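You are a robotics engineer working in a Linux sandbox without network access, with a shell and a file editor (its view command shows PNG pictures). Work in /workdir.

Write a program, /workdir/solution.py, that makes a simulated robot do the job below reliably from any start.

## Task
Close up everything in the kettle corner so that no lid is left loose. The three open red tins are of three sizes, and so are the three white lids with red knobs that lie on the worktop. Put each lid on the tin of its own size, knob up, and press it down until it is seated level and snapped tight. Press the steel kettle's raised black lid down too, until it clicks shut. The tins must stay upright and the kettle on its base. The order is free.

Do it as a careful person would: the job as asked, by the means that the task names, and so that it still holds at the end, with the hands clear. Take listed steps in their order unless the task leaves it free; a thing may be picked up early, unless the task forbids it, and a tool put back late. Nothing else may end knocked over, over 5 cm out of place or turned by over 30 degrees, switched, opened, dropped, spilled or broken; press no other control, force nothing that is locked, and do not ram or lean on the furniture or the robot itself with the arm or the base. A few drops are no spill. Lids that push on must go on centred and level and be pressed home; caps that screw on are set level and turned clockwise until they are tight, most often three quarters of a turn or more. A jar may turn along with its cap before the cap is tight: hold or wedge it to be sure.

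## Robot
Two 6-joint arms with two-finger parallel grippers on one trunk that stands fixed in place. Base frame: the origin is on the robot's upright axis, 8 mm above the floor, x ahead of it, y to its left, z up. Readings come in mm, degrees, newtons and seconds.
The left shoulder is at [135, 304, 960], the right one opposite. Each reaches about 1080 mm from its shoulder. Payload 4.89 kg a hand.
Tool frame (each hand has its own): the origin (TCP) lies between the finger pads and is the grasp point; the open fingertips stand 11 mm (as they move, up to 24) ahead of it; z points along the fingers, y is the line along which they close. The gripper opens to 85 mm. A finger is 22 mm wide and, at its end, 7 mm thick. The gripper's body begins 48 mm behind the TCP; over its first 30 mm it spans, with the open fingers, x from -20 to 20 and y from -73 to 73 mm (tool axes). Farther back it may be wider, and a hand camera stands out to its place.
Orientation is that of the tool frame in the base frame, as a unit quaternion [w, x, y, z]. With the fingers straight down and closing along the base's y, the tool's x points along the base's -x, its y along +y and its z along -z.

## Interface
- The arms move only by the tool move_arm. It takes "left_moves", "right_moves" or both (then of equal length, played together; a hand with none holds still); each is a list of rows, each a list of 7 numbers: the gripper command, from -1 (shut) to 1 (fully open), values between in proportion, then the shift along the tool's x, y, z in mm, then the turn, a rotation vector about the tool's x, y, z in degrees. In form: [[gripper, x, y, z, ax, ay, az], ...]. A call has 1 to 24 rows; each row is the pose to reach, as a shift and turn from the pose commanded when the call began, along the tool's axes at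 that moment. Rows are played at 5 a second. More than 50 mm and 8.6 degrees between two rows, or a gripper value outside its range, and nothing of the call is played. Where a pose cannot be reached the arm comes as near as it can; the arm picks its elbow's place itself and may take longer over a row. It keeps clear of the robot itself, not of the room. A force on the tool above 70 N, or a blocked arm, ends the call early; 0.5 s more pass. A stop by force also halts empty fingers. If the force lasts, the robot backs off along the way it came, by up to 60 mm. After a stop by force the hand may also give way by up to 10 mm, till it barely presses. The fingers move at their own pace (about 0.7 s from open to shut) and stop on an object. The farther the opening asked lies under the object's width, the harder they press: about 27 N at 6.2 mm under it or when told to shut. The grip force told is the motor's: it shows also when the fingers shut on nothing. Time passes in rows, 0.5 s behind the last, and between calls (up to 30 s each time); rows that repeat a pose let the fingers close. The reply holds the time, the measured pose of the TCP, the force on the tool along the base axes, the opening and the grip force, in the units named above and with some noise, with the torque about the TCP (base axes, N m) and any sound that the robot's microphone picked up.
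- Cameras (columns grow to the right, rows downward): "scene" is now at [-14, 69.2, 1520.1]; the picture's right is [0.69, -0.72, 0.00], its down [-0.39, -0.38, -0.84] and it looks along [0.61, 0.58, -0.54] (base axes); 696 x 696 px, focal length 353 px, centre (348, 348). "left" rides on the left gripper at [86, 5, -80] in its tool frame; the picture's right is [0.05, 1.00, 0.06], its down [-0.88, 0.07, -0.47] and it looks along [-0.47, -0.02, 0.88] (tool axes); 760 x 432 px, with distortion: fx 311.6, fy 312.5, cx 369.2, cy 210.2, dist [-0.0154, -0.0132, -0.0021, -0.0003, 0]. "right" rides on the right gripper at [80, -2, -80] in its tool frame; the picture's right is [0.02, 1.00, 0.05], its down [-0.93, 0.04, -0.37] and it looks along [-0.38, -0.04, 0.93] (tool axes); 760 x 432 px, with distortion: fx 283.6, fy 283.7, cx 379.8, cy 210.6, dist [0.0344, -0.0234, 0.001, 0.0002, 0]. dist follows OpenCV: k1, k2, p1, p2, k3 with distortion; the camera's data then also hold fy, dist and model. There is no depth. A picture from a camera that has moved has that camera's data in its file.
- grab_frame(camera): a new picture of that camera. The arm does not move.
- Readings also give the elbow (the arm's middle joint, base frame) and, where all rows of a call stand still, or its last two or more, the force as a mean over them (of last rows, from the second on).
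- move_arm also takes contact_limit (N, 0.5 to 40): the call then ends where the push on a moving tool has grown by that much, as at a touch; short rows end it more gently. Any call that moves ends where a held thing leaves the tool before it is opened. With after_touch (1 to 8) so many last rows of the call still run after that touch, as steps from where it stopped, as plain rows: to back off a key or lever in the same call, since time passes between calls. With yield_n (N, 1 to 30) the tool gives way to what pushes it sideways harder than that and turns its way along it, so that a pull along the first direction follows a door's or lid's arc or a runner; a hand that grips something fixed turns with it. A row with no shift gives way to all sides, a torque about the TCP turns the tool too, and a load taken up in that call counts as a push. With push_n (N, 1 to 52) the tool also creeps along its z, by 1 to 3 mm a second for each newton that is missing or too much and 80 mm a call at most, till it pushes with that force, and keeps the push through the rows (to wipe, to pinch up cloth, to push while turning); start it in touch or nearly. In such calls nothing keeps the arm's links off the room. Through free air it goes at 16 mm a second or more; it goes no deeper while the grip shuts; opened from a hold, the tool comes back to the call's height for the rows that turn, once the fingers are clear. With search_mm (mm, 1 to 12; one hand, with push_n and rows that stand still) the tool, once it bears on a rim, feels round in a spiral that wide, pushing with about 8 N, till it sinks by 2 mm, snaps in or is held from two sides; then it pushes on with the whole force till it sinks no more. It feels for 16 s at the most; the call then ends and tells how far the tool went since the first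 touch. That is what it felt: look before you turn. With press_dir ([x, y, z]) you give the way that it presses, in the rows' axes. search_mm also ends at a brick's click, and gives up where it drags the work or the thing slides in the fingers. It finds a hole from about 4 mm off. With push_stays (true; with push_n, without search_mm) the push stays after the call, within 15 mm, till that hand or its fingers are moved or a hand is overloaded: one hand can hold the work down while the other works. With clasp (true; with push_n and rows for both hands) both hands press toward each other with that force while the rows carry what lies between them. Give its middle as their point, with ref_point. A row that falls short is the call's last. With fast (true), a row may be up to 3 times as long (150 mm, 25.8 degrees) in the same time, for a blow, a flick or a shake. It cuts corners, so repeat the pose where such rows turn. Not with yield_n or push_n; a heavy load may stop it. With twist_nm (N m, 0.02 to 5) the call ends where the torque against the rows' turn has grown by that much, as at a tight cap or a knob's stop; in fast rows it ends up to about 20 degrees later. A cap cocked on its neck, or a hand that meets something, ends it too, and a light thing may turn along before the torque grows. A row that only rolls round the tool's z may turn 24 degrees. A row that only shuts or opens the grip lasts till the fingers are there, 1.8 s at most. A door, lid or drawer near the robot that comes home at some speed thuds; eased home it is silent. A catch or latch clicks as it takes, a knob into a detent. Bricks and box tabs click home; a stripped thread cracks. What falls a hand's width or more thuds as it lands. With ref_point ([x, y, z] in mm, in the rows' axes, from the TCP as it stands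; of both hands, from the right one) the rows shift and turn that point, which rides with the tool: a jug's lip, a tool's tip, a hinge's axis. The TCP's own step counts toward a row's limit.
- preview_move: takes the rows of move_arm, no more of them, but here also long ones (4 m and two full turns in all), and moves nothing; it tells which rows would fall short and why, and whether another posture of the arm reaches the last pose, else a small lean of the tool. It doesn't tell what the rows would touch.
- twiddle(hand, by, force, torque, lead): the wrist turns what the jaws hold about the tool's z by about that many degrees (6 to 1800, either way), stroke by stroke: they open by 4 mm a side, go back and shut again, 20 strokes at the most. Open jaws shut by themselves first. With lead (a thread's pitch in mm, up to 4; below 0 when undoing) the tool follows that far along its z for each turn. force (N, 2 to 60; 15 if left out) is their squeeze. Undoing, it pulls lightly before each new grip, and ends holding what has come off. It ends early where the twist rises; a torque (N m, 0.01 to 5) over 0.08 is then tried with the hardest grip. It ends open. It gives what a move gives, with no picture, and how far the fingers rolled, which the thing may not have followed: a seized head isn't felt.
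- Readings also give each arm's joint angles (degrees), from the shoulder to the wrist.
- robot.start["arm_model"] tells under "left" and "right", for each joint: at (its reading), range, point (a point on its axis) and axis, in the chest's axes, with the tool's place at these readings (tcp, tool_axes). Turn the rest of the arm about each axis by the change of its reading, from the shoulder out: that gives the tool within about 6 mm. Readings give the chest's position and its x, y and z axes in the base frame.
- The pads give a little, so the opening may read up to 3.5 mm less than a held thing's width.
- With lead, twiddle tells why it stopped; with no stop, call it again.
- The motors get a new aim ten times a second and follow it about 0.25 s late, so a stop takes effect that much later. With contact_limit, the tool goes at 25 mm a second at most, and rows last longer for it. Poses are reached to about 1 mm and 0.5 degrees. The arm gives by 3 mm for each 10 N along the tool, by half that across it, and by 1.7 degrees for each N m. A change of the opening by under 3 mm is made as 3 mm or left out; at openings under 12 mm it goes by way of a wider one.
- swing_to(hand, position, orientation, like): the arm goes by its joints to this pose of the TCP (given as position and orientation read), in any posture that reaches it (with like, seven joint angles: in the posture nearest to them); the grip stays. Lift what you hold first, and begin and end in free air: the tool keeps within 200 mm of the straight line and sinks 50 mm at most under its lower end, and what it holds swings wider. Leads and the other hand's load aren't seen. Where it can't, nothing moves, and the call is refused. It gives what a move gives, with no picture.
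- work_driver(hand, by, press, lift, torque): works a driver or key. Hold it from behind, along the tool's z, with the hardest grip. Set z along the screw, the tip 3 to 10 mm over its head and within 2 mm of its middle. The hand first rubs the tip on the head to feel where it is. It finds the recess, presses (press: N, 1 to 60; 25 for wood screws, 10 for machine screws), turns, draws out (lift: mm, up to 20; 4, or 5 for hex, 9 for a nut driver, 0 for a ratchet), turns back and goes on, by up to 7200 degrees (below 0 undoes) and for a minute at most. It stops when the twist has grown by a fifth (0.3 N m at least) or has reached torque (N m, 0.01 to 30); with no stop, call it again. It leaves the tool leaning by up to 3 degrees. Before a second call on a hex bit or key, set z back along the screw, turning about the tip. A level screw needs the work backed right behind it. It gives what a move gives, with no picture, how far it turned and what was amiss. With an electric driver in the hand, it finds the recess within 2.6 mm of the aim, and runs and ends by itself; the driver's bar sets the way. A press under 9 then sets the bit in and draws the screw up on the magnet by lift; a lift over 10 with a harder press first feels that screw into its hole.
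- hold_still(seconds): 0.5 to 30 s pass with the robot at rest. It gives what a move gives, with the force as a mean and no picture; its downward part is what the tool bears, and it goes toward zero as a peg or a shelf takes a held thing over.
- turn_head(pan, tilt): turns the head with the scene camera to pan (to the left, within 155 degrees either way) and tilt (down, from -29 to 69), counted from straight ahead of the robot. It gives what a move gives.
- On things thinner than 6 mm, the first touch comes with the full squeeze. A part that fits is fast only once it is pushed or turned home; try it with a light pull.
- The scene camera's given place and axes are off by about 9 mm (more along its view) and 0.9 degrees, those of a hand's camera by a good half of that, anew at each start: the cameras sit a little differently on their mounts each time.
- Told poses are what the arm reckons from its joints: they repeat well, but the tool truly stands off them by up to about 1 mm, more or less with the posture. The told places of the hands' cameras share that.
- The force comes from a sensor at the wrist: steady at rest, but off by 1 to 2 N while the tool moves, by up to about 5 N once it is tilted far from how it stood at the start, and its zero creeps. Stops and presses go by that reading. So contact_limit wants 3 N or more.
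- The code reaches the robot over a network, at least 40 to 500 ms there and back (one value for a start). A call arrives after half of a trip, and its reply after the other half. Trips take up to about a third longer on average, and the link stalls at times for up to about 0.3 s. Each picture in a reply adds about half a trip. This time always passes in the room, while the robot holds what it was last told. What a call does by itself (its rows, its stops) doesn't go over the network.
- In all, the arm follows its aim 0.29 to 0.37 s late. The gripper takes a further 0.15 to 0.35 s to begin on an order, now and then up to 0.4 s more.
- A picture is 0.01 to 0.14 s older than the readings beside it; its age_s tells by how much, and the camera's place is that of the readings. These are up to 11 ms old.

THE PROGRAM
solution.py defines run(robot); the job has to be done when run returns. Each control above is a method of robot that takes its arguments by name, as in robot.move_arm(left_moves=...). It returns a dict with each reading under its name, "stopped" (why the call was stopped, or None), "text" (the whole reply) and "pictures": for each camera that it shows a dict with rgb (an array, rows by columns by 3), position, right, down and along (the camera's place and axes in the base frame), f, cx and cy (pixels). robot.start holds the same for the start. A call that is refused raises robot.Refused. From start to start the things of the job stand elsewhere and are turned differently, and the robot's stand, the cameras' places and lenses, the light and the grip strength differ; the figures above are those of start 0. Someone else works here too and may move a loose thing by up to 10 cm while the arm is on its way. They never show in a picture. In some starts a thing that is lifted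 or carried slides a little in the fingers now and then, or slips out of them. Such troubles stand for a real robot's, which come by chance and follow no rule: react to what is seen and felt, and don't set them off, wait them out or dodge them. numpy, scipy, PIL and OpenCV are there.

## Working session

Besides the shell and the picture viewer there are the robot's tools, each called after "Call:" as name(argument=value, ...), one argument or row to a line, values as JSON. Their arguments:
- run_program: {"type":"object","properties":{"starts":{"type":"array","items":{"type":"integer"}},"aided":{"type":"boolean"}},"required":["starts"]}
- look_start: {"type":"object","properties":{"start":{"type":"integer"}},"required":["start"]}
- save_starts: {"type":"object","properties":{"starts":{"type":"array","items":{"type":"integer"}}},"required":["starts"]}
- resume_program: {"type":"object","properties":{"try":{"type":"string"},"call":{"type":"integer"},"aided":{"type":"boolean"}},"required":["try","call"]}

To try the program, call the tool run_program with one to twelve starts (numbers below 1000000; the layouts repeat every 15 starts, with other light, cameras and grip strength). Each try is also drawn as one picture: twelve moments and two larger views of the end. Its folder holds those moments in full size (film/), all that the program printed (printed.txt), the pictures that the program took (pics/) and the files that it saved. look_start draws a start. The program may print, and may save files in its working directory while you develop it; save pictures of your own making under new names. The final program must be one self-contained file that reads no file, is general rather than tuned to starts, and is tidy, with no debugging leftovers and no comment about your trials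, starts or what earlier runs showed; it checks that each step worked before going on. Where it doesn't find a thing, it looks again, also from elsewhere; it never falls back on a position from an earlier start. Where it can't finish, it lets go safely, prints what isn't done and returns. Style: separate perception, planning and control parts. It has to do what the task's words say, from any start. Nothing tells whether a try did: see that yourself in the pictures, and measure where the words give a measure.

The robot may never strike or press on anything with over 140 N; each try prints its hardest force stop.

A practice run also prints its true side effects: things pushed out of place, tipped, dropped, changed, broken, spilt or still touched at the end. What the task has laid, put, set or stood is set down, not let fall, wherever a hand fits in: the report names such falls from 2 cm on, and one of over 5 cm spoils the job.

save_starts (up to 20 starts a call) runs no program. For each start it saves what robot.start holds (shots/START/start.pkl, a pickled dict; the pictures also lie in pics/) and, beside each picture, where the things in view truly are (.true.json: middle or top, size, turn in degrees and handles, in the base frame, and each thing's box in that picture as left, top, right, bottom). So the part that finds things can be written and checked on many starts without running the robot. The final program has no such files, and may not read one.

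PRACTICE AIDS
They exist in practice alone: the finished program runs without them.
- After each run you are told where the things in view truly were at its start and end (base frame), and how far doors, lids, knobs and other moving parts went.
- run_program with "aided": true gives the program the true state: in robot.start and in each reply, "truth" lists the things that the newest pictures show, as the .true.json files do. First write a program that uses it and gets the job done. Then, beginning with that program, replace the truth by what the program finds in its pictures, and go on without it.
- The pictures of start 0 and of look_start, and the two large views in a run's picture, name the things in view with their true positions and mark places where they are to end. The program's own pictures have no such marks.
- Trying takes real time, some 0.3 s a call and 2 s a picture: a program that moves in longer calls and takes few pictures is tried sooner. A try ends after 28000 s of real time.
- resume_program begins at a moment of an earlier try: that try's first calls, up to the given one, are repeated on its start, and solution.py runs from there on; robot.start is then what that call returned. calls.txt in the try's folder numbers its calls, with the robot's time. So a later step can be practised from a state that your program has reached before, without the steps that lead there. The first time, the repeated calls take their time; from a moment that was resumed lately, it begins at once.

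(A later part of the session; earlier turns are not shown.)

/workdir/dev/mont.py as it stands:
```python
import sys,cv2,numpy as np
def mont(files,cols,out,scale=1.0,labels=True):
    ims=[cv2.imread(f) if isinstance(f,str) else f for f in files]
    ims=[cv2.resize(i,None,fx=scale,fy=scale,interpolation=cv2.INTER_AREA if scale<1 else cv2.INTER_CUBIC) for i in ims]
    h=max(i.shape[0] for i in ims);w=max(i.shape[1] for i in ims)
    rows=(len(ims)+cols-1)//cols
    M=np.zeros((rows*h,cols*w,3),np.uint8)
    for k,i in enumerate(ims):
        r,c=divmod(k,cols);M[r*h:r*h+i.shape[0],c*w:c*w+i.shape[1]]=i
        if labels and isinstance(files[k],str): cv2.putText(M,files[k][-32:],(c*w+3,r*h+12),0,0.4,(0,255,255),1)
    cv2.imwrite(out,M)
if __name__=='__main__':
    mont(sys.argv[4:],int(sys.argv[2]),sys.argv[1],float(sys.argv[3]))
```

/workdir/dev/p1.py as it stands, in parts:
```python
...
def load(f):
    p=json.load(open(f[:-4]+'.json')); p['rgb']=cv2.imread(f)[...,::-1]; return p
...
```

```bash
cd /workdir && cat src/2_planning.py src/3_control.py
```

```text
# ======================================================================================
# Planning
# ======================================================================================

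LOOK_HEIGHT = 410.0     # of the TCP over the worktop: above all that stands on it
ROUTE_MARGIN = 25.0


@dataclass(eq=False)
class Pair:
    """A tin and the lid of its size."""
    tin: Disc
    lid: Disc
    closed: bool = False

    @property
    def name(self):
        return f"the tin of about {round(2 * self.tin.radius + 6, -1):.0f} mm"

    @property
    def seat(self):
        """Where the lid's centre is when it lies on the tin."""
        return self.tin.centre + LID_THICKNESS * UP


@dataclass
class Scene:
    """What is known of the worktop; middle is the middle of the work, at the worktop's height."""
    middle: np.ndarray
    discs: list = field(default_factory=list)
    pairs: list = field(default_factory=list)
    kettle: Kettle = None

    def take_in(self, measured):
        """Merge measured discs with the known ones, by size; return those that were seen."""
        seen = []
        for disc in measured:
            known = next((d for d in self.discs
                          if d.kind == disc.kind and abs(d.radius - disc.radius) < 2.4), None)
            if known is None:
                self.discs.append(disc)
            else:
                known.centre = disc.centre
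            seen.append(known or disc)
        for tin, lid in itertools.permutations(self.discs, 2):
            taken = any(p.tin is tin or p.lid is lid for p in self.pairs)
            if ((tin.kind, lid.kind) == ("tin", "lid") and not taken
                    and abs(lid.radius - tin.radius - LID_OVERHANG) < 2.4):
                self.pairs.append(Pair(tin, lid))
        return seen

    def columns(self, without=()):
        """What stands on the worktop, as upright cylinders: rows of x, y, radius, top."""
        rows = []
        for disc in self.discs:
            if disc not in without:
                x, y, z = disc.centre
                if disc.kind == "tin":
                    rows.append([x, y, disc.radius + LID_OVERHANG, z])
                else:
                    rows += [[x, y, disc.radius, z], [x, y, KNOB_WIDTHS[1] / 2, z + KNOB_TOP]]
        if self.kettle is not None:
            parts = [(0, 45, 0, 88), (0, 235, 0, 72), (-11, 255, 0, 14), (0, 45, 0, 88),
                     (100, 225, 0, 30), (-100, 45, 0, 30)]
            if self.kettle.raised:
                parts += [(58, 340, 0, 24), (55, 330, 40, 18), (55, 330, -40, 18)]
            for out, up, aside, radius in parts:
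                x, y, z = self.kettle.point(out, up, aside)
                rows.append([x, y, radius, z])
        return np.array(rows).reshape(-1, 4)

    def overhang(self, point):
        """How far a point lies outside the stretch of worktop that the known things mark out."""
        corners = self.columns()[:, :2].astype(np.float32)
        inside = cv2.pointPolygonTest(cv2.convexHull(corners), tuple(map(float, point[:2])), True)
        return max(0.0, -inside)


@dataclass(frozen=True, eq=False)
class Pose:
    """A hand pose. The fingers lean from straight down toward the heading, camera in front.

    The heading is not wrapped: it tells which way round the wrist has rolled.
    """
    position: np.ndarray
    heading: float
    lean: float

    @property
    def axes(self):
        c, s = np.cos(np.radians(self.lean)), np.sin(np.radians(self.lean))
        ahead = level(self.heading)
        return np.column_stack([c * ahead + s * UP, level(self.heading - 90), s * ahead - c * UP])

    def point(self, local):
        return self.position + np.asarray(local) @ self.axes.T

    def shifted(self, shift):
        return replace(self, position=self.position + shift)

    def placing(self, local, target):
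        """The same orientation, with a point of the tool frame brought to the target."""
        return self.shifted(target - self.point(local))

    def steps_to(self, goal, stride):
        """Poses on the straight way to the goal, each within one row's limits of the last."""
        shift = goal.position - self.position
        turn, tilt = goal.heading - self.heading, goal.lean - self.lean
        count = int(max(np.linalg.norm(shift) / stride, np.hypot(turn, tilt) / 7)) + 1
        return [Pose(self.position + t * shift, self.heading + t * turn, self.lean + t * tilt)
                for t in np.arange(1, count + 1) / count]


@dataclass
class Posture:
    """How an arm stands for a pose."""
    stretch: float      # from the shoulder to the wrist
    ahead: float        # the level part of it
    roll: float         # of the last joint
    skew: float         # of the tool out of the arm's plane
    balls: np.ndarray   # cover forearm and wrist: rows of x, y, z, radius

    def excess(self, reserve=0.0):
        """How far it is too stretched, too folded, too rolled and too skewed."""
        return np.maximum(0, [self.stretch - 800 + 30 * reserve,
                              max(280 - self.stretch, 150 - self.ahead) + 80 * reserve,
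                              abs(self.roll) - 170 + 12 * reserve,
                              abs(self.skew) - 42 + 12 * reserve])

    @property
    def possible(self):
        return not self.excess().any()


class Arm:
    """Closed-form kinematics of one arm, with its elbow up."""

    def __init__(self, start, side):
        model = start["arm_model"][side]
        points, tcp = np.array(model["point"]), np.array(model["tcp"])
        normal, tool_z = unit(np.array(model["axis"][1])), np.array(model["tool_axes"][2])
        self.base = points[0] + start["chest position"]
        self.outer = np.sign(self.base[1])
        self.forearm_aside, self.wrist_aside = (points[[3, 5]] - points[0]) @ normal
        self.upper_arm = np.linalg.norm(np.cross(points[3] - points[1], normal))
        self.forearm = np.linalg.norm(np.cross(points[4] - points[3], normal))
        self.wrist = np.linalg.norm(np.cross(tcp - points[5], tool_z))
        self.hand = (tcp - points[5]) @ tool_z

    def posture(self, pose):
        x, _, z = pose.axes.T
        crossing = pose.position - self.hand * z
        sine = self.wrist_aside / max(gap(crossing, self.base), abs(self.wrist_aside))
        plane = bearing(crossing - self.base) - np.degrees(np.arcsin(sine))
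        out, normal = level(plane), level(plane + 90)
        link = unit(np.cross(z, normal))
        corner = crossing - self.wrist * link
        ahead, up = (corner - self.base) @ out, corner[2] - self.base[2]
        stretch = np.hypot(ahead, up)
        cosine = (stretch ** 2 + self.upper_arm ** 2 - self.forearm ** 2) / (
            2 * stretch * self.upper_arm)
        rise = np.arctan2(up, ahead) + np.arccos(np.clip(cosine, -1, 1))
        elbow = (self.base + self.upper_arm * (np.cos(rise) * out + np.sin(rise) * UP)
                 + self.forearm_aside * normal)
        forearm_end = corner + (self.forearm_aside - self.wrist_aside) * normal
        centres = np.vstack([np.linspace(elbow, forearm_end, 7), (forearm_end + corner) / 2,
                             corner, (corner + crossing) / 2, crossing])
        roll = np.degrees(np.arctan2(np.cross(x, link) @ z, x @ link))
        roll += 360 * round((pose.heading - plane - roll) / 360) - 180
        return Posture(stretch, ahead, roll, np.degrees(np.arcsin(z @ normal)),
                       np.column_stack([centres, np.full(len(centres), 58.0)]))

    def nearest(self, pose, reserve=0.4):
        """The pose, or one close to it that the arm reaches with some reserve."""
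        for _ in range(150):
            posture = self.posture(pose)
            stretched, folded, rolled, skewed = posture.excess(reserve)
            if stretched or folded:
                out = level(bearing(pose.position - self.base))
                pose = pose.shifted(-6 * out if stretched else 6 * out)
            elif rolled:
                pose = replace(pose, heading=pose.heading - 2 * np.sign(posture.roll))
            elif skewed:
                pose = replace(pose, lean=pose.lean - 2)
            else:
                break
        return pose

    def heading(self, target, turn):
        """The heading that is turned outward by this much from pointing at the target."""
        return bearing(target - self.base) + 180 - self.outer * (180 - turn)


@dataclass
class Space:
    """The room that one arm has: its hand, as balls in the tool frame, among the columns."""
    arm: Arm
    balls: np.ndarray
    columns: np.ndarray
    floor: float

    @classmethod
    def of(cls, arm, scene, opening, carried=None, without=()):
        """carried: the points of a held lid's outline, in the tool frame."""
        balls = [(0, 0, -65, 25), (0, 0, -105, 44), (0, 0, -150, 44), (0, 0, -195, 44),
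                 (50, 0, -105, 25), (85, 0, -88, 30)]
        for side in (-1, 1):
            balls += [(0, side * opening / 2, 10, 13), (0, side * (opening / 2 + 4), -12, 15),
                      (0, side * (opening / 2 + 14), -36, 20),
                      (0, side * (opening / 4 + 32), -62, 23)]
        if carried is not None:
            balls += [(*point, 6) for point in carried]
        return cls(arm, np.array(balls, float), scene.columns(without), scene.middle[2])

    def room(self, pose, posture=None):
        """Distance of the arm from each column and, last, from the worktop."""
        posture = posture or self.arm.posture(pose)
        hand = np.column_stack([pose.point(self.balls[:, :3]), self.balls[:, 3]])
        balls = np.vstack([hand, posture.balls])[:, None]
        aside = np.linalg.norm(balls[..., :2] - self.columns[:, :2], axis=-1) - self.columns[:, 2]
        above = balls[..., 2] - self.columns[:, 3]
        apart = np.where((aside > 0) & (above > 0), np.hypot(aside, above),
                         np.maximum(aside, above))
        return (np.hstack([apart, balls[..., 2] - self.floor]) - balls[..., 3]).min(0)

    def strain(self, pose):
        """Zero for an easy, roomy pose; more as it nears a limit; infinite beyond one."""
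        posture = self.arm.posture(pose)
        if not posture.possible:
            return np.inf
        room = self.room(pose, posture)[:-1].min(initial=np.inf)
        if room < 2 or posture.balls[:, 2].min() < self.floor + 100:
            return np.inf
        return np.sum((posture.excess(1.0) / [30, 80, 12, 12]) ** 2) + max(0, 2 - room / 20) ** 2

    def route(self, start, goal, lowest=-np.inf):
        """Waypoints to the goal: up, across at the lowest height that is clear, and down."""
        needed = np.minimum(ROUTE_MARGIN, np.minimum(self.room(start), self.room(goal)) - 1.5)

        def passable(a, b):
            for pose in a.steps_to(b, 15.0):
                posture = self.arm.posture(pose)
                if posture.excess(-0.2).any() or (self.room(pose, posture) < needed).any():
                    return False
            return True

        def lifted(pose, z, reserve):
            return self.arm.nearest(replace(pose, position=at_height(pose.position, z)), reserve)

        base = max(start.position[2], goal.position[2], lowest)
        heights = np.arange(base, max(base, self.floor + LOOK_HEIGHT) + 30, 25.0)
        for reserve, z in itertools.product((0.0, 0.5, 2.0), heights):
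            way = [start, lifted(start, z, reserve), lifted(goal, z, reserve), goal]
            halfway = way[1].steps_to(way[2], 15.0)
            way.insert(2, self.arm.nearest(halfway[len(halfway) // 2], reserve))
            if all(passable(a, b) for a, b in zip(way, way[1:])):
                return way[1:]
        raise StepFailed("there is no clear way for the arm")


def rest_pose(arm, worktop):
    """High in front of its own shoulder, out of the other arm's way."""
    place = arm.base + [290, -80 * arm.outer, 0]
    return Pose(at_height(place, worktop + LOOK_HEIGHT + 15), 180 - 90 * arm.outer, 0.0)


def survey_poses(arm, middle, camera_pitch):
    """Looks at the work that differ enough in place, heading and lean to calibrate the camera."""
    toward = bearing(middle - arm.base)
    poses = []
    for aside, back, turn, lean in ((-130, 130, 75, 3), (-130, 150, 25, 20), (0, 100, 15, 8),
                                    (140, 150, 15, 20), (0, 200, 15, 26)):
        place = middle + arm.outer * aside * level(toward + 90) - back * level(toward)
        poses.append(arm.nearest(Pose(place + LOOK_HEIGHT * UP, arm.heading(middle, turn),
                                      camera_pitch + lean), 0.7))
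    return poses


def orientations(arm, target, lean):
    """Poses at the target with this lean, for all headings that the wrist may roll to."""
    return [Pose(target, arm.heading(target, turn), lean) for turn in range(0, 390, 10)]


def grip_point(lean):
    """Centre of a gripped lid in the tool frame: knob between the pads, tips just above it."""
    c, s = np.cos(np.radians(lean)), np.sin(np.radians(lean))
    depth = (KNOB_MIDDLE - 2.0 - FINGER_HALF_WIDTH * s) / c
    return np.array([-KNOB_MIDDLE * s, 0.0, FINGER_LENGTH - depth + KNOB_MIDDLE * c])


def plan_pick(space, pair, heading):
    """Ways to take a lid so that it can also be seated, as (cost, gripping pose)."""
    def options(target, lean):
        poses = [p.placing(grip_point(lean), target) for p in orientations(space.arm, target, lean)]
        costs = [space.strain(p) + space.strain(p.shifted(25 * UP)) for p in poses]
        return [(cost, pose) for cost, pose in zip(costs, poses) if np.isfinite(cost)]

    plans = []
    for lean in range(0, 55, 6):
        seats = options(pair.seat, lean)
        for cost, pose in options(pair.lid.centre, lean) if seats else []:
            cost += min(c + abs(seat.heading - pose.heading) / 150 for c, seat in seats)
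            plans.append((cost + ((lean - 18) / 25) ** 2 + abs(pose.heading - heading) / 300, pose))
    return plans


def plan_seat(space, pair, pose, held):
    """The best pose that puts a held lid on its tin; the lean stays, to keep the lid level."""
    def cost(seat):
        return (space.strain(seat) + space.strain(seat.shifted(20 * UP))
                + abs(seat.heading - pose.heading) / 150)

    seats = [p.placing(held, pair.seat)
             for p in [pose] + orientations(space.arm, pair.seat, pose.lean)]
    seat = min(seats, key=cost)
    if not np.isfinite(cost(seat)):
        raise StepFailed("the tin is out of reach with this grip")
    return seat


def plan_tin_look(space, scene, camera, pair, seat, held, coming_from):
    """Poses beside the seat from which the camera sees the tin's rim past the held lid."""
    def share_seen(pose):
        rim = pair.tin.centre + (pair.tin.radius + 6) * level(np.arange(0, 360, 15.0))
        eye, lid = pose.point(camera.position), pose.point(held)
        passing = eye + (rim - eye) * (lid[2] - eye[2]) / (rim[:, 2:] - eye[2])
        past_lid = np.linalg.norm(passing - lid, axis=1) > pair.lid.radius
        local = (rim - pose.position) @ pose.axes
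        at_tips = camera.position + (local - camera.position) * (
            FINGER_LENGTH - camera.position[2]) / np.maximum(local[:, 2:] - camera.position[2], 1)
        pixels = camera.pixels(camera.rays(local))
        inside = np.all((pixels > 4) & (pixels < np.array(camera.rgb.shape[1::-1]) - 5), axis=1)
        return np.mean(past_lid & inside & (at_tips[:, 0] > -20))

    looks = []
    apart = pair.tin.radius + pair.lid.radius
    for way, out, up in itertools.product(range(0, 360, 20), (12, 30), (20, 45, 70, 110)):
        pose = seat.shifted((apart + out) * level(way) + up * UP)
        share = share_seen(pose)
        if share > 0.7:
            eye = pose.point(camera.position)
            slant = gap(eye, pair.tin.centre) / (eye[2] - pair.tin.centre[2])
            looks.append((10 * (1 - share) + 2 * slant + up / 100 + space.strain(pose) / 2
                          + scene.overhang(pose.point(held)) / 25
                          + gap(pose.position, coming_from) / 300, pose))
    return [pose for cost, pose in sorted(looks, key=lambda look: look[0]) if np.isfinite(cost)]


def kettle_sweep(kettle, pose):
    """Poses that bring shut fingers from behind the raised lid, round its hinge, over its knob."""
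    along, above = kettle.LID_KNOB
    fingertips = (0.0, 0.0, FINGER_LENGTH - 8)
    places = [kettle.lid_point(kettle.OPEN_ANGLE, along, above + 50)]
    places += [kettle.lid_point(angle, along, above + 20)
               for angle in np.linspace(kettle.OPEN_ANGLE, 12, 8)]
    return [pose.placing(fingertips, place) for place in places]


def kettle_press(kettle, pose):
    """The pose in which the fingers' lowest edge rests on the knob of the shut lid."""
    edge = (-FINGER_HALF_WIDTH * min(1.0, pose.lean / 20), 0.0, FINGER_LENGTH - 1)
    return pose.placing(edge, kettle.lid_point(0.0, *kettle.LID_KNOB))


def plan_kettle(space, kettle, heading):
    """Ways to close the kettle, as (cost, a pose with the hand's orientation)."""
    plans = []
    for lean in range(10, 75, 10):
        for pose in orientations(space.arm, kettle.foot, lean):
            sweep = kettle_sweep(kettle, pose)
            postures = [space.arm.posture(p) for p in sweep[3::2] + [kettle_press(kettle, pose)]]
            if all(posture.possible for posture in postures):
                cost = (space.strain(sweep[0]) + max(p.excess(1.0)[0] for p in postures) / 30
                        + ((lean - 35) / 40) ** 2 + abs(pose.heading - heading) / 300)
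                plans.append((cost, pose))
    return [plan for plan in plans if np.isfinite(plan[0])]


# ======================================================================================
# Control
# ======================================================================================

class Hand:
    """One hand with its camera."""

    def __init__(self, robot, side):
        self.robot, self.side = robot, side
        self.arm = Arm(robot.start, side)
        self.reply = robot.start
        self.opening = FULL_OPENING
        self.sounds = ""
        self.mount = None       # correction of the camera, once it is calibrated
        self.lid = None         # the lid in the fingers ...
        self.held = None        # ... and its centre in the tool frame
        self.pose = Pose(np.zeros(3), 180.0, 0.0)
        self._adopt_measured_pose()
        self.camera = View(robot.start["pictures"][side])   # placed in the tool frame
        self.camera.position = (self.camera.position - self.pose.position) @ self.aimed_axes
        self.camera.axes = self.aimed_axes.T @ self.camera.axes

    def reading(self, name):
        return np.array(self.reply[f"{self.side}_{name}"], float)

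    def measured(self):
        """Position and axes of the tool as last read."""
        w, x, y, z = self.reading("orientation")
        return self.reading("position"), Rotation.from_quat([x, y, z, w]).as_matrix()

    def to_tool(self, point):
        position, axes = self.measured()
        return (point - position) @ axes

    def to_base(self, local):
        position, axes = self.measured()
        return position + axes @ local

    def grips_knob(self):
        return KNOB_WIDTHS[0] < self.reading("opening") < KNOB_WIDTHS[1]

    def _adopt_measured_pose(self):
        position, self.aimed_axes = self.measured()
        heading = bearing(self.aimed_axes[:, 1]) + 90
        heading += 360 * round((self.pose.heading - heading) / 360)
        self.pose = Pose(position, heading, np.degrees(np.arcsin(self.aimed_axes[2, 0])))

    def _play(self, poses, **options):
        """Play the poses as rows; tell why that stopped early, if it did."""
        grip = 2 * self.opening / FULL_OPENING - 1
        for first in range(0, len(poses), 24):
            batch = poses[first:first + 24]
            rows = []
            for pose in batch:
                shift = (pose.position - self.pose.position) @ self.aimed_axes
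                turn = Rotation.from_matrix(self.aimed_axes.T @ pose.axes).as_rotvec(degrees=True)
                rows.append([grip, *shift.tolist(), *turn.tolist()])
            try:
                self.reply = self.robot.move_arm(**{f"{self.side}_moves": rows}, **options)
            except self.robot.Refused as refusal:
                raise StepFailed(f"a move was refused: {refusal}") from refusal
            self.sounds += f" {self.reply.get('heard', '')}"
            if self.reply["stopped"]:
                self._adopt_measured_pose()
                return self.reply["stopped"]
            self.pose, self.aimed_axes = batch[-1], batch[-1].axes
        return None

    def _steps(self, waypoints, stride):
        legs = zip([self.pose, *waypoints], waypoints)
        return [pose for a, b in legs for pose in a.steps_to(b, stride)]

    def move(self, *waypoints):
        """Move through free air, and make sure of arriving with what is held."""
        stopped = self._play(self._steps(waypoints, 25.0 if self.lid else 40.0) + [waypoints[-1]])
        short = np.linalg.norm(self.reading("position") - waypoints[-1].position)
        if short > 1.5:
            self._adopt_measured_pose()
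        if self.lid and not self.grips_knob():
            raise StepFailed("the lid slipped out of the fingers")
        if stopped or short > 8:
            raise StepFailed(stopped or f"the arm fell short by {short:.0f} mm")

    def feel(self, *waypoints, limit=4.0):
        """Move slowly until something is touched; tell whether it was."""
        return bool(self._play(self._steps(waypoints, 3.0), contact_limit=limit))

    def set_opening(self, opening):
        if opening != self.opening:
            self.opening = opening
            self._play([self.pose])

    def press_until(self, sound):
        """Press straight down, harder step by step until the sound is heard, then ease off."""
        def push(force):
            down = (-UP @ self.aimed_axes).tolist()
            stopped = self._play([self.pose] * 8, push_n=force, press_dir=down)
            self._adopt_measured_pose()
            return not stopped

        touched_at = self.reading("position")[2]
        for force in (10.0, 20.0, 30.0, 40.0, 50.0):
            if not push(force) or sound in self.sounds or self.pose.position[2] < touched_at - 30:
                break
        push(1.5)
        return sound in self.sounds

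    def look(self):
        reply = self.robot.grab_frame(camera=self.side)
        return View(reply["pictures"][self.side], np.zeros(6) if self.mount is None else self.mount)
```

```bash
cd /workdir && cat src/4_job.py src/dbg.py
```

```text
# ======================================================================================
# The job
# ======================================================================================

class Job:
    ATTEMPTS = 5

    def __init__(self, robot):
        self.robot = robot
        self.hands = [Hand(robot, side) for side in ("left", "right")]
        self.resting = set()
        self.scene = Scene(USUAL_WORKTOP * UP)
        self.kettle_shut = False

    # ---- getting about ----

    def space(self, hand, opening=None, without=()):
        outline = None
        if hand.lid:
            outline = hand.held + hand.lid.radius * level(np.arange(0, 360, 20.0)) @ hand.pose.axes
        return Space.of(hand.arm, self.scene,
                        hand.reading("opening") if opening is None else opening,
                        outline, (*without, hand.lid))

    def rest(self, hand):
        if hand not in self.resting:
            goal = rest_pose(hand.arm, self.scene.middle[2])
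            hand.move(*self.space(hand).route(hand.pose, goal))
            self.resting.add(hand)

    def travel(self, hand, goal):
        """Bring a hand to a pose, with the other one out of the way."""
        for other in self.hands:
            if other is not hand:
                self.rest(other)
        self.resting.discard(hand)
        lowest = -np.inf
        if gap(hand.pose.position, goal.position) > 60:
            lowest = max((d.centre[2] + 55 for d in self.scene.discs if d.kind == "tin"),
                         default=lowest)
        hand.move(*self.space(hand).route(hand.pose, goal, lowest))

    def choose(self, plan, tried):
        """The best hand and pose that plan(hand) offers; those like earlier tries rank lower."""
        def penalty(hand, pose):
            alike = sum(h is hand and abs(p.heading - pose.heading) < 15
                        and abs(p.lean - pose.lean) < 5 for h, p in tried)
            return alike + 0.3 * (hand.mount is None) + 0.2 * (hand in self.resting)

        offers = [(cost + penalty(hand, pose), hand, pose)
                  for hand in self.hands for cost, pose in plan(hand)]
        if not offers:
            raise StepFailed("neither hand can get at it")
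        return min(offers, key=lambda offer: offer[0])[1:]

    # ---- looking ----

    def find_work(self):
        """Find the kettle corner with the head camera, looking round if need be."""
        middle = find_work_area(View(self.robot.start["pictures"]["scene"]))
        for pan in (0, 40, -40, 80, -80):
            if middle is not None:
                break
            for hand in self.hands:
                self.rest(hand)
            self.robot.turn_head(pan=pan, tilt=35)
            middle = find_work_area(View(self.robot.grab_frame(camera="scene")["pictures"]["scene"]))
        if middle is None:
            raise StepFailed("no tins or lids are in sight")
        self.scene.middle = middle

    def survey(self, hand, middle=None):
        """Measure all that a hand's camera sees from several places; return the discs seen."""
        scene = self.scene
        middle = scene.middle if middle is None else at_height(middle, scene.middle[2])
        views = []
        for pose in survey_poses(hand.arm, middle, np.degrees(np.arccos(hand.camera.axes[2, 2]))):
            self.travel(hand, pose)
            hand.set_opening(FULL_OPENING)
            views.append(hand.look())
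        groups = group_sightings([s for view in views for s in find_lids_and_tins(view, middle)])
        groups.sort(key=lambda group: views.index(group[-1].view))
        if sum(map(len, groups)) < 7:
            return []
        discs, hand.mount = measure_discs(groups, views)
        lids = [d.centre[2] - LID_THICKNESS for d in discs if d.kind == "lid"]
        if lids and not any(d.kind == "lid" for d in scene.discs):
            scene.middle = at_height(scene.middle, np.median(lids))
        if not self.kettle_shut:
            scene.kettle = find_kettle(views, at_height(middle, scene.middle[2])) or scene.kettle
        return scene.take_in(discs)

    def find_everything(self):
        """Survey the work, from more places and with the other hand while something is missing."""
        scene = self.scene
        toward = bearing(scene.middle)
        hands = sorted(self.hands, key=lambda hand: gap(hand.arm.base, scene.middle))
        for aside, hand in itertools.product((0, 170, -170), hands):
            if len(scene.pairs) >= TIN_COUNT and scene.kettle is not None:
                return
            middle = scene.middle + aside * level(toward + 90)
            if hand is hands[0] or gap(hand.arm.base, middle) < 1000:
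                self.survey(hand, middle)

    def refresh(self, hand, view):
        """Update the places of the known things that a view shows; return those things."""
        seen = []
        covered = {pair.lid: pair.tin for pair in self.scene.pairs if pair.closed}
        for disc in self.scene.discs:
            if disc is hand.lid or disc in covered.values():
                continue
            centre = find_again(view, disc, [d for d in self.scene.discs if d is not disc])
            if centre is not None:
                disc.centre = centre
                seen.append(disc)
                if disc in covered:
                    covered[disc].centre = at_height(centre, covered[disc].centre[2])
        return seen

    def check_held_lid(self, hand, view):
        """See where the lid sits in the fingers now."""
        hand.lid.centre = hand.to_base(hand.held)
        centre = find_held_lid(view, hand.lid)
        if centre is None:
            raise StepFailed("the lid does not sit right in the fingers")
        hand.lid.centre, hand.held = centre, hand.to_tool(centre)

    # ---- the kettle ----

    def close_kettle(self, tried):
        scene = self.scene
        hand, pose = self.choose(
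            lambda h: plan_kettle(self.space(h, 0.0), scene.kettle, h.pose.heading), tried)
        if hand.mount is None or tried:
            self.survey(hand)
        tried.append((hand, pose))
        kettle = scene.kettle
        sweep, press = kettle_sweep(kettle, pose), kettle_press(kettle, pose)
        hand.set_opening(0.0)
        hand.sounds = ""
        if kettle.raised:
            self.travel(hand, sweep[0])
            touched = hand.feel(*sweep[1:], limit=3.0 + 2 * len(tried))
            if touched and gap(hand.pose.position, press.position) > 25:
                hand.move(hand.pose.shifted(20 * unit(level(kettle.yaw) + UP)))
                raise StepFailed("the lid does not give way")
            kettle.raised = False
        else:
            self.travel(hand, press.shifted(25 * UP))
        if not hand.feel(press.shifted(15 * UP), press.shifted(-30 * UP)):
            raise StepFailed("the fingers did not meet the lid")
        clicked = hand.press_until("click")
        hand.move(hand.arm.nearest(hand.pose.shifted(40 * UP), 0.0))
        if not clicked:
            raise StepFailed("the lid did not click")
        self.travel(hand, survey_poses(hand.arm, scene.middle, 30.0)[-1])
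        kettle.raised = kettle_evidence([hand.look()], kettle)[2] > 0.25
        if kettle.raised:
            raise StepFailed("the lid is up again")
        self.kettle_shut = True

    # ---- the tins ----

    def pick_lid(self, pair, tried):
        """Take a lid by its knob, following it if it is moved; return the hand that holds it."""
        lid = pair.lid
        for _ in range(4):
            hand, pose = self.choose(
                lambda h: plan_pick(self.space(h, PICK_OPENING, [lid]), pair, h.pose.heading), tried)
            if hand.mount is None:
                self.survey(hand)
            local, planned = grip_point(pose.lean), lid.centre
            hand.set_opening(PICK_OPENING)
            for height in (130.0, 30.0):
                self.travel(hand, hand.arm.nearest(pose.shifted(height * UP), 0.0))
                if lid not in self.refresh(hand, hand.look()):
                    raise StepFailed("the lid is not where it was")
                pose = pose.placing(local, lid.centre)
                strain = self.space(hand, without=[lid]).strain(pose)
                if gap(lid.centre, planned) > 12 or not np.isfinite(strain):
                    break
            else:
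                tried.append((hand, pose))
                self.grip_knob(hand, lid, pose)
                return hand
        raise StepFailed("the lid keeps moving")

    def grip_knob(self, hand, lid, pose):
        hand.move(pose.shifted(24 * UP))
        touched = hand.feel(pose.shifted(-10 * UP))
        if not touched or hand.pose.position[2] > pose.position[2] + 5:
            raise StepFailed("the fingers did not come down beside the knob")
        hand.move(replace(pose, position=at_height(pose.position, hand.pose.position[2] + 3.5)))
        hand.set_opening(0.0)
        if not hand.grips_knob():
            raise StepFailed("the fingers missed the knob")
        hand.lid, hand.held = lid, hand.to_tool(lid.centre) * [1, 0, 1]
        self.check_held_lid(hand, hand.look())
        hand.move(hand.pose.shifted(25 * UP))

    def find_seat(self, hand, pair):
        """Carry the lid beside its tin, see where that stands now, and return the seating pose."""
        for _ in range(4):
            planned = pair.tin.centre
            seat = plan_seat(self.space(hand, without=[pair.tin]), pair, hand.pose, hand.held)
            looks = plan_tin_look(self.space(hand), self.scene, hand.camera, pair, seat, hand.held,
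                                  hand.pose.position)
            if not looks:
                raise StepFailed("the tin cannot be seen past the lid")
            for pose in (looks[0], hand.arm.nearest(looks[0].shifted(170 * UP))):
                self.travel(hand, pose)
                view = hand.look()
                self.check_held_lid(hand, view)
                if pair.tin in self.refresh(hand, view):
                    break
            else:
                raise StepFailed("the tin is not where it was")
            if gap(pair.tin.centre, planned) < 12:
                return seat.placing(hand.held, pair.seat)
        raise StepFailed("the tin keeps moving")

    def seat_lid(self, hand, pair):
        """Centre the held lid on its tin and press it home; tell whether it snapped."""
        seat = self.find_seat(hand, pair)
        self.travel(hand, seat.shifted(12 * UP))
        self.check_held_lid(hand, hand.look())
        hand.move(hand.pose.shifted(pair.seat + 6 * UP - hand.to_base(hand.held)))
        goal = hand.pose.shifted(pair.seat - 10 * UP - hand.to_base(hand.held))
        hand.sounds = ""
        if hand.feel(goal) and hand.press_until("snap"):
            return True
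        hand.move(seat.shifted(20 * UP))
        return False

    def close_tin(self, pair, tried):
        hand = self.pick_lid(pair, tried)
        if not any(self.seat_lid(hand, pair) for _ in range(3)):
            raise StepFailed("the lid did not snap")
        pair.lid.centre, pair.closed = pair.seat, True
        self.let_go(hand)
        if pair.lid not in self.refresh(hand, hand.look()):
            print("lid not seen after seat")

    def let_go(self, hand):
        hand.lid = None
        hand.set_opening(PICK_OPENING)
        hand.move(hand.pose.shifted(25 * UP), hand.arm.nearest(hand.pose.shifted(70 * UP), 0.0))

    # ---- all of it ----

    def recover(self):
        for hand in self.hands:
            if hand not in self.resting:
                self.let_go(hand)
                self.survey(hand)

    def attempt(self, name, step):
        tried = []
        for _ in range(self.ATTEMPTS):
            try:
                step(tried)
                print(f"Closed {name}.")
                return
            except StepFailed as failure:
                print(f"Closing {name}: {failure}.")
                self.recover()

    def run(self):
        self.find_work()
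        self.find_everything()
        if self.scene.kettle is not None:
            self.attempt("the kettle", self.close_kettle)
        for pair in sorted(self.scene.pairs, key=lambda p: -p.lid.radius):
            self.attempt(pair.name, lambda tried: self.close_tin(pair, tried))
        for hand in self.hands:
            self.rest(hand)


def run(robot):
    Job(robot).run()


# ---------------- development logging (not part of the final program) ----------------
import time as _time, pickle as _pickle, traceback as _tb
np.set_printoptions(precision=1,suppress=True,linewidth=250)
_LOG=open('log.txt','w'); _T={}; _D=[]; _S={'t':0,'n':0}
def _log(*a): print(*a,file=_LOG,flush=True)
def _near(kind,c):
    L=[t for k,t in _T.items() if k.endswith('tin' if kind=='tin' else 'tin lid')]
    return min(L,key=lambda t:gap(t['centre'],c)) if L else None
def _err(d):
    t=_near(d.kind,d.centre)
    if t is None: return f"{d.kind[0]}{d.radius:.1f}{d.centre}"
    z=t['foot_top_z'][1] if d.kind=='tin' else t['centre'][2]-9.5
    return f"{d.kind[0]}{d.radius:.1f}e{d.centre-[*t['centre'][:2],z]}"+(f"tilt{t['tilt']}" if t['tilt'] else '')
class _R:
    def __init__(s,r): s._r=r; s.start=r.start; s.Refused=r.Refused; s._note(r.start)
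    def _note(s,rep):
        for t in rep.get('truth',[]):
            o=_T.get(t['name'])
            held=any(h.lid is not None and 'lid' in t['name'] and abs(t.get('size',[0])[0]/2-h.lid.radius)<2 for h in _S.get('hands',[]))
            if o and not held and np.linalg.norm(np.subtract(o['centre'],t['centre']))>3: _log('   TRUTH moved',t['name'],o['centre'],t['centre'],t.get('tilt'),t.get('now'))
            _T[t['name']]=t
    def __getattr__(s,n):
        def f(**k):
            rep=getattr(s._r,n)(**k); s._note(rep); _S['n']+=1
            if n=='move_arm':
                h='left' if 'left_moves' in k else 'right'; _S['t']=rep['time']
                ex={a:b for a,b in rep.items() if ' hand' in a or a=='heard'}
                _log(f"  #{_S['n']} t{rep['time']} {h[0]} n{len(k[h+'_moves'])}",{a:b for a,b in k.items() if a in('push_n','contact_limit')} or '',rep[h+'_position'],'F',rep[h+'_ft_force'],'op',rep[h+'_opening'],('STOP '+rep['stopped'][10:110]) if rep['stopped'] else '',ex or '')
            if n=='grab_frame':
                p=dict(rep['pictures'][k['camera']]); p['rgb']=cv2.imencode('.png',p['rgb'])[1]
                h=next((h for h in _S['hands'] if h.side==k['camera']),None)
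                _D.append(dict(n=_S['n'],cam=k['camera'],pic=p,truth=dict(_T),who=[f.name for f in _tb.extract_stack()][-3],
                   **(dict(mount=h.mount,tool=h.measured(),held=h.held if h.lid else None,radius=h.lid and h.lid.radius) if h else {}),
                   discs=[(d.kind,d.centre,d.radius) for d in _S['job'].scene.discs]))
            return rep
        return f
def _wrap(cls,name,after=None):
    g=getattr(cls,name)
    def f(self,*a,**k):
        if after is None: _log('>',name)
        t=_time.process_time(); r=g(self,*a,**k)
        if after: _log(f"= {name} #{_S['n']} pic{len(_D)-1} cpu{_time.process_time()-t:.1f}",after(self,r,*a))
        return r
    setattr(cls,name,f)
for _n in 'close_kettle pick_lid grip_knob find_seat seat_lid let_go recover put_down turn_over'.split():
    if hasattr(Job,_n): _wrap(Job,_n)
_wrap(Job,'survey',lambda j,r,h,*a:f"{h.side} mount {h.mount} top {j.scene.middle[2]:.1f} "+' '.join(map(_err,r))+f" {j.scene.kettle}")
_wrap(Job,'refresh',lambda j,r,*a:' '.join(map(_err,r)))
_wrap(Job,'choose',lambda j,r,*a:f"{r[0].side} heading {r[1].heading:.0f} lean {r[1].lean}")
_wrap(Job,'check_held_lid',lambda j,r,h,*a:f"held {h.held} {r} "+_err(h.lid))
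def run(robot):
    j=Job(_R(robot)); _S['hands']=j.hands; _S['job']=j
    try: j.run()
    finally: _pickle.dump(_D,open('data.pkl','wb'))
```

```bash
cd /workdir && cat runs/007_start0/log.txt | cut -c1-330; ls runs/007_start0 runs/007_start0/pics
```

```text
  #1 t5.0 r n16  [349.7, -340.4, 1330.1] F [0.6, -0.2, 0.6] op 85.3  
  #2 t8.9 l n16  [455.8, 461.6, 1314.9] F [-0.8, 0.1, -0.6] op 85.3  
  #4 t12.1 l n11  [474.1, 456.4, 1315.4] F [0.5, -0.8, 0.3] op 85.3  
  #6 t14.6 l n8  [471.5, 612.6, 1315.0] F [0.2, -0.3, 0.0] op 85.3  
  #8 t17.1 l n8  [397.9, 776.4, 1314.5] F [0.7, 0.4, -1.0] op 85.3  
  #10 t19.8 l n9  [501.2, 626.0, 1314.8] F [0.1, -0.5, -0.1] op 85.3  
= survey #11 pic4 cpu5.0 left mount [-2.9  1.1  5.2 -0.   0.5  0.2] top 901.2 l51.7e[-0.3  0.6 -0.8] t36.7e[ 1.   0.4 -0.9] l41.7e[0.1 1.1 0. ] l46.7e[-0.1  0.6 -1.1] t42.4e[ 0.3  0.2 -2.1] Kettle(foot=array([729.9, 744.4, 901.2]), yaw=np.float64(179.0361288418822), scale=np.float64(0.9980908140641084), raised=np.True_)
  #12 t28.1 l n13  [385.9, 558.0, 1311.4] F [-0.3, 0.7, -1.2] op 85.3  
  #14 t31.3 l n11  [438.6, 570.9, 1311.9] F [0.2, 0.2, -0.5] op 85.3  
  #16 t33.8 l n8  [384.4, 739.4, 1310.8] F [-0.3, 0.1, -1.0] op 85.3  
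  #18 t36.5 l n9  [236.1, 876.7, 1310.6] F [-0.1, 0.6, -1.6] op 85.3  
  #20 t39.3 l n9  [403.0, 757.3, 1311.0] F [0.2, 0.2, -0.7] op 85.3  
= survey #21 pic9 cpu5.0 left mount [-3.4  1.5  4.8 -0.   0.5  0.1] top 901.2 l51.7e[ 0.1 -0.  -2.5] l46.7e[-0.3  0.2 -0.4] l41.7e[-0.6  0.7  0.4] t36.7e[ 0.7 -0.2 -0.5] Kettle(foot=array([731.6, 741.3, 901.2]), yaw=np.float64(173.8963317772566), scale=np.float64(0.9886292121358317), raised=np.True_)
  #22 t47.8 l n14  [545.4, 375.3, 1311.9] F [-0.4, 0.5, -1.1] op 85.3  
  #24 t50.9 l n11  [525.7, 372.0, 1311.6] F [0.8, -0.7, 0.6] op 85.3  
  #26 t53.4 l n8  [551.9, 509.2, 1311.2] F [0.2, -0.3, 0.7] op 85.3  
  #28 t56.0 l n8  [493.8, 646.0, 1311.4] F [0.9, -0.3, -0.2] op 85.3  
  #30 t58.5 l n8  [536.3, 506.3, 1311.5] F [1.1, -0.7, 0.1] op 85.3  
= survey #31 pic14 cpu4.6 left mount [-5.   1.4  3.2  0.   0.6  0.1] top 901.2 l46.7e[-1.   0.4  2. ] t42.4e[-1.   0.   1.4] l51.7e[-1.1  0.7  1.1] l41.7e[-1.2  0.3  2.8] t36.7e[-0.1 -0.8  1.8] Kettle(foot=array([723.9, 744.5, 901.2]), yaw=np.float64(180.6097307987066), scale=np.float64(0.9688266610181016), raised=np.True_)
> close_kettle
= choose #31 pic14 cpu0.6 left heading 66 lean 40
  #32 t65.4 l n1  [536.3, 506.3, 1311.5] F [1.1, -0.7, 0.0] op 0.0  
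  #33 t68.6 l n12  [594.6, 734.3, 1210.7] F [0.0, -0.2, 0.0] op 0.0  
   TRUTH moved kettle lid [671.0, 744.0, 1183.0] [720.0, 741.0, 1130.0] None 2.9
  #34 t74.1 l n24 {'contact_limit': 5.0} [663.2, 735.0, 1215.2] F [0.1, -0.3, -0.2] op 0.0  
  #35 t79.1 l n21 {'contact_limit': 5.0} [719.3, 735.5, 1191.8] F [0.1, 0.0, 0.1] op 0.0  
  #36 t81.6 l n21 {'contact_limit': 4.0} [732.1, 738.6, 1182.8] F [-0.1, 0.2, 1.4] op 0.0 STOP  row 9 (left hand): the force on the tool changed by as much as was asked; the commanded pose now li {'stopped in row 9 (left hand)': "the force on the tool changed by as much as was asked; the commanded pose now lies on the row's line
  #37 t83.9 l n8 {'push_n': 10.0} [732.3, 738.3, 1179.2] F [3.9, 0.2, 9.2] op 0.0  {'heard': 'click'}
  #38 t86.3 l n8 {'push_n': 1.5} [731.7, 739.0, 1179.4] F [0.4, -0.4, 0.2] op 0.0  
  #39 t87.7 l n3  [731.6, 738.9, 1218.9] F [0.0, -0.3, -0.3] op 0.0  
  #40 t90.9 l n12  [502.0, 624.9, 1311.1] F [1.0, -0.6, 0.1] op 0.0  
> pick_lid
= choose #41 pic15 cpu0.5 left heading 141 lean 18
  #42 t93.2 l n1  [502.2, 625.0, 1311.1] F [0.9, -0.3, 0.1] op 48.1  
  #43 t98.3 l n22  [391.0, 615.7, 1067.0] F [-0.1, 0.9, 0.0] op 48.1  
= refresh #44 pic16 cpu0.1 l41.7e[-1.4 -0.4  2.8] l46.7e[-0.8 -0.3  2. ]
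  #45 t100.8 l n7  [391.6, 616.2, 965.5] F [-0.2, 0.9, 0.0] op 48.1  
= refresh #46 pic17 cpu0.1 l46.7e[-0.2 -0.6  2. ]
> grip_knob
  #47 t102.3 l n2  [392.1, 615.8, 959.8] F [-0.4, 0.3, -0.4] op 48.1  
  #48 t105.3 l n12 {'contact_limit': 4.0} [392.3, 616.2, 932.0] F [0.1, 0.4, 0.1] op 48.1 STOP  row 12 (left hand): the force on the tool changed by as much as was asked; the commanded pose now l {'stopped in row 12 (left hand)': "the force on the tool changed by as much as was asked; the commanded pose now lies on the row's lin
  #49 t106.5 l n2  [391.9, 616.0, 935.0] F [-0.4, 0.6, -0.5] op 48.1  
  #50 t108.5 l n1  [391.4, 615.5, 935.1] F [-0.3, 0.3, -0.4] op 23.2  
= check_held_lid #51 pic18 cpu0.0 held [-4.4 -0.7 26.6] None l46.7e[-0.1 -0.6  1.9]
  #52 t110.0 l n3  [391.6, 615.4, 960.5] F [-0.3, 0.6, -1.0] op 23.2  
> seat_lid
> find_seat
  #53 t113.7 l n14  [522.1, 507.1, 1085.4] F [-0.2, 0.5, -0.6] op 23.2  
= check_held_lid #54 pic19 cpu0.0 held [-4.5 -0.7 27. ] None l46.7e[-0.4 -1.   1.8]
= refresh #54 pic19 cpu0.1 t42.4e[-0.6 -0.7  1.4]
  #55 t116.5 l n9  [540.1, 606.1, 1052.3] F [-0.4, 0.4, -0.7] op 23.2  
= check_held_lid #56 pic20 cpu0.0 held [-4.4 -0.8 26.8] None l46.7e[-0.4 -1.   1.9]
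  #57 t117.8 l n2  [541.6, 606.0, 1045.7] F [-0.2, 0.7, 0.0] op 23.2  
  #58 t119.2 l n6 {'contact_limit': 4.0} [541.3, 606.1, 1041.8] F [-0.2, 0.9, 0.3] op 23.2 STOP  row 4 (left hand): the force on the tool changed by as much as was asked; the commanded pose now li {'stopped in row 4 (left hand)': "the force on the tool changed by as much as was asked; the commanded pose now lies on the row's lin
  #59 t121.5 l n8 {'push_n': 10.0} [541.7, 606.3, 1041.6] F [-1.6, 1.0, 9.2] op 23.2  
  #60 t123.9 l n8 {'push_n': 20.0} [541.2, 606.1, 1040.5] F [-3.2, 0.3, 20.5] op 23.2  {'heard': 'snap'}
  #61 t126.3 l n8 {'push_n': 1.5} [541.1, 605.9, 1040.7] F [-0.7, 0.7, 2.6] op 23.2  
> let_go
  #62 t127.6 l n1  [541.2, 606.2, 1039.6] F [-0.3, 0.7, -0.3] op 48.9  
  #63 t129.2 l n4  [541.3, 606.2, 1109.8] F [-0.7, 0.8, -1.2] op 48.9  
= refresh #64 pic21 cpu0.1 l46.7e[ 0.  -0.2  1.4]
> pick_lid
= choose #64 pic21 cpu0.5 left heading 194 lean 24
  #65 t133.2 l n13  [525.5, 871.6, 1065.1] F [-0.3, 0.6, 0.1] op 48.9  
= refresh #66 pic22 cpu0.1 l41.7e[-0.3  0.1  2.8]
  #67 t135.7 l n7  [526.8, 871.4, 966.7] F [-0.1, 0.7, -0.1] op 48.9  
= refresh #68 pic23 cpu0.1 l41.7e[ 0.  -0.1  2.8]
> grip_knob
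  #69 t137.2 l n2  [527.2, 871.1, 960.4] F [-0.2, 0.9, -0.6] op 48.9  
  #70 t140.3 l n12 {'contact_limit': 4.0} [527.1, 871.1, 932.1] F [-0.1, 0.7, 0.0] op 48.9 STOP  row 12 (left hand): the force on the tool changed by as much as was asked; the commanded pose now l {'stopped in row 12 (left hand)': "the force on the tool changed by as much as was asked; the commanded pose now lies on the row's li
  #71 t141.4 l n2  [527.4, 871.2, 935.1] F [0.0, 0.5, -0.3] op 48.9  
  #72 t143.0 l n1  [527.4, 871.2, 935.0] F [-0.1, 0.3, -0.6] op 22.7  
= check_held_lid #73 pic24 cpu0.0 held [-6.2 -0.7 26.6] None l41.7e[ 0.5 -0.8  1.7]
  #74 t144.5 l n3  [527.1, 871.2, 960.7] F [0.0, 0.8, -0.8] op 22.7  
> seat_lid
> find_seat
  #75 t147.8 l n12  [437.5, 809.4, 1069.7] F [0.4, 0.4, -0.5] op 22.7  
= check_held_lid #76 pic25 cpu0.0 held [-6.1 -0.  26.3] None l41.7e[-0.6  0.   1.7]tilt4
= refresh #76 pic25 cpu0.0 t36.7e[ 0.7 -0.4  1.8]
  #77 t150.5 l n9  [353.4, 778.6, 1037.2] F [0.1, 0.6, -0.2] op 22.7  
= check_held_lid #78 pic26 cpu0.0 held [-6.1 -0.  26.4] None l41.7e[ 0.3 -0.7  2.1]tilt4
  #79 t151.8 l n2  [352.4, 777.9, 1030.6] F [-0.1, 0.6, -0.4] op 22.7  
  #80 t153.2 l n6 {'contact_limit': 4.0} [352.7, 778.1, 1028.0] F [-0.3, 0.4, 2.0] op 22.7 STOP  row 4 (left hand): the force on the tool changed by as much as was asked; the commanded pose now li {'stopped in row 4 (left hand)': "the force on the tool changed by as much as was asked; the commanded pose now lies on the row's lin
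  #81 t155.5 l n8 {'push_n': 10.0} [352.3, 778.0, 1025.5] F [-2.6, -0.2, 8.5] op 22.7  {'heard': 'snap'}
  #82 t157.9 l n8 {'push_n': 1.5} [352.5, 778.0, 1025.7] F [-0.5, 0.1, 2.9] op 22.7  
> let_go
  #83 t159.5 l n1  [352.7, 777.7, 1024.3] F [0.7, 0.7, 0.0] op 48.3  
  #84 t161.1 l n4  [352.8, 777.6, 1095.1] F [0.2, 0.3, -0.8] op 48.3  
= refresh #85 pic27 cpu0.0 l51.7e[ 0.4 -0.5  1.1] l41.7e[ 0.4 -0.8  1.8]
  #86 t166.8 l n24  [349.5, 337.8, 1323.2] F [-0.1, 0.3, 0.3] op 48.3  
  #87 t167.8 l n1  [349.5, 338.0, 1323.2] F [0.0, 0.2, 0.4] op 48.3  
runs/007_start0:
calls.txt
data.pkl
film
film.png
log.txt
pics
printed.txt
solution.py

runs/007_start0/pics:
000_left.json
000_left.png
000_right.json
000_right.png
000_scene.json
000_scene.png
004_left.json
004_left.png
006_left.json
006_left.png
009_left.json
009_left.png
011_left.json
011_left.png
014_left.json
014_left.png
017_left.json
017_left.png
019_left.json
019_left.png
022_left.json
022_left.png
024_left.json
024_left.png
027_left.json
027_left.png
030_left.json
030_left.png
032_left.json
032_left.png
035_left.json
035_left.png
037_left.json
037_left.png
040_left.json
040_left.png
054_left.json
054_left.png
059_left.json
059_left.png
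061_left.json
061_left.png
067_left.json
067_left.png
071_left.json
071_left.png
073_left.json
073_left.png
083_left.json
083_left.png
085_left.json
085_left.png
087_left.json
087_left.png
093_left.json
093_left.png
097_left.json
097_left.png
099_left.json
099_left.png
107_left.json
107_left.png
```

```bash
cd /workdir && python3 dev/mont.py /tmp/m.png 2 0.9 runs/007_start0/pics/0{04,06,09,11,14,32}_left.png; python3 - <<'E'
import pickle
D=pickle.load(open('/workdir/runs/007_start0/data.pkl','rb'))
for k,t in D[4]['truth'].items(): print(k,t.get('centre'),t.get('size'))
E
```

```text
tea tin [538.0, 609.0, 954.0] [90.0, 90.0, 105.0]
salt tin [347.0, 777.0, 947.0] [80.0, 80.0, 90.0]
sugar tin [621.0, 402.0, 962.0] [100.0, 100.0, 120.0]
kettle lid [671.0, 744.0, 1183.0] None
tea tin lid [389.0, 619.0, 916.0] [94.0, 94.0, 28.0]
sugar tin lid [520.0, 484.0, 916.0] [104.0, 104.0, 28.0]
steel kettle [693.0, 743.0, 1024.0] [208.0, 148.0, 212.0]
salt tin lid [522.0, 870.0, 916.0] [84.0, 84.0, 28.0]
```

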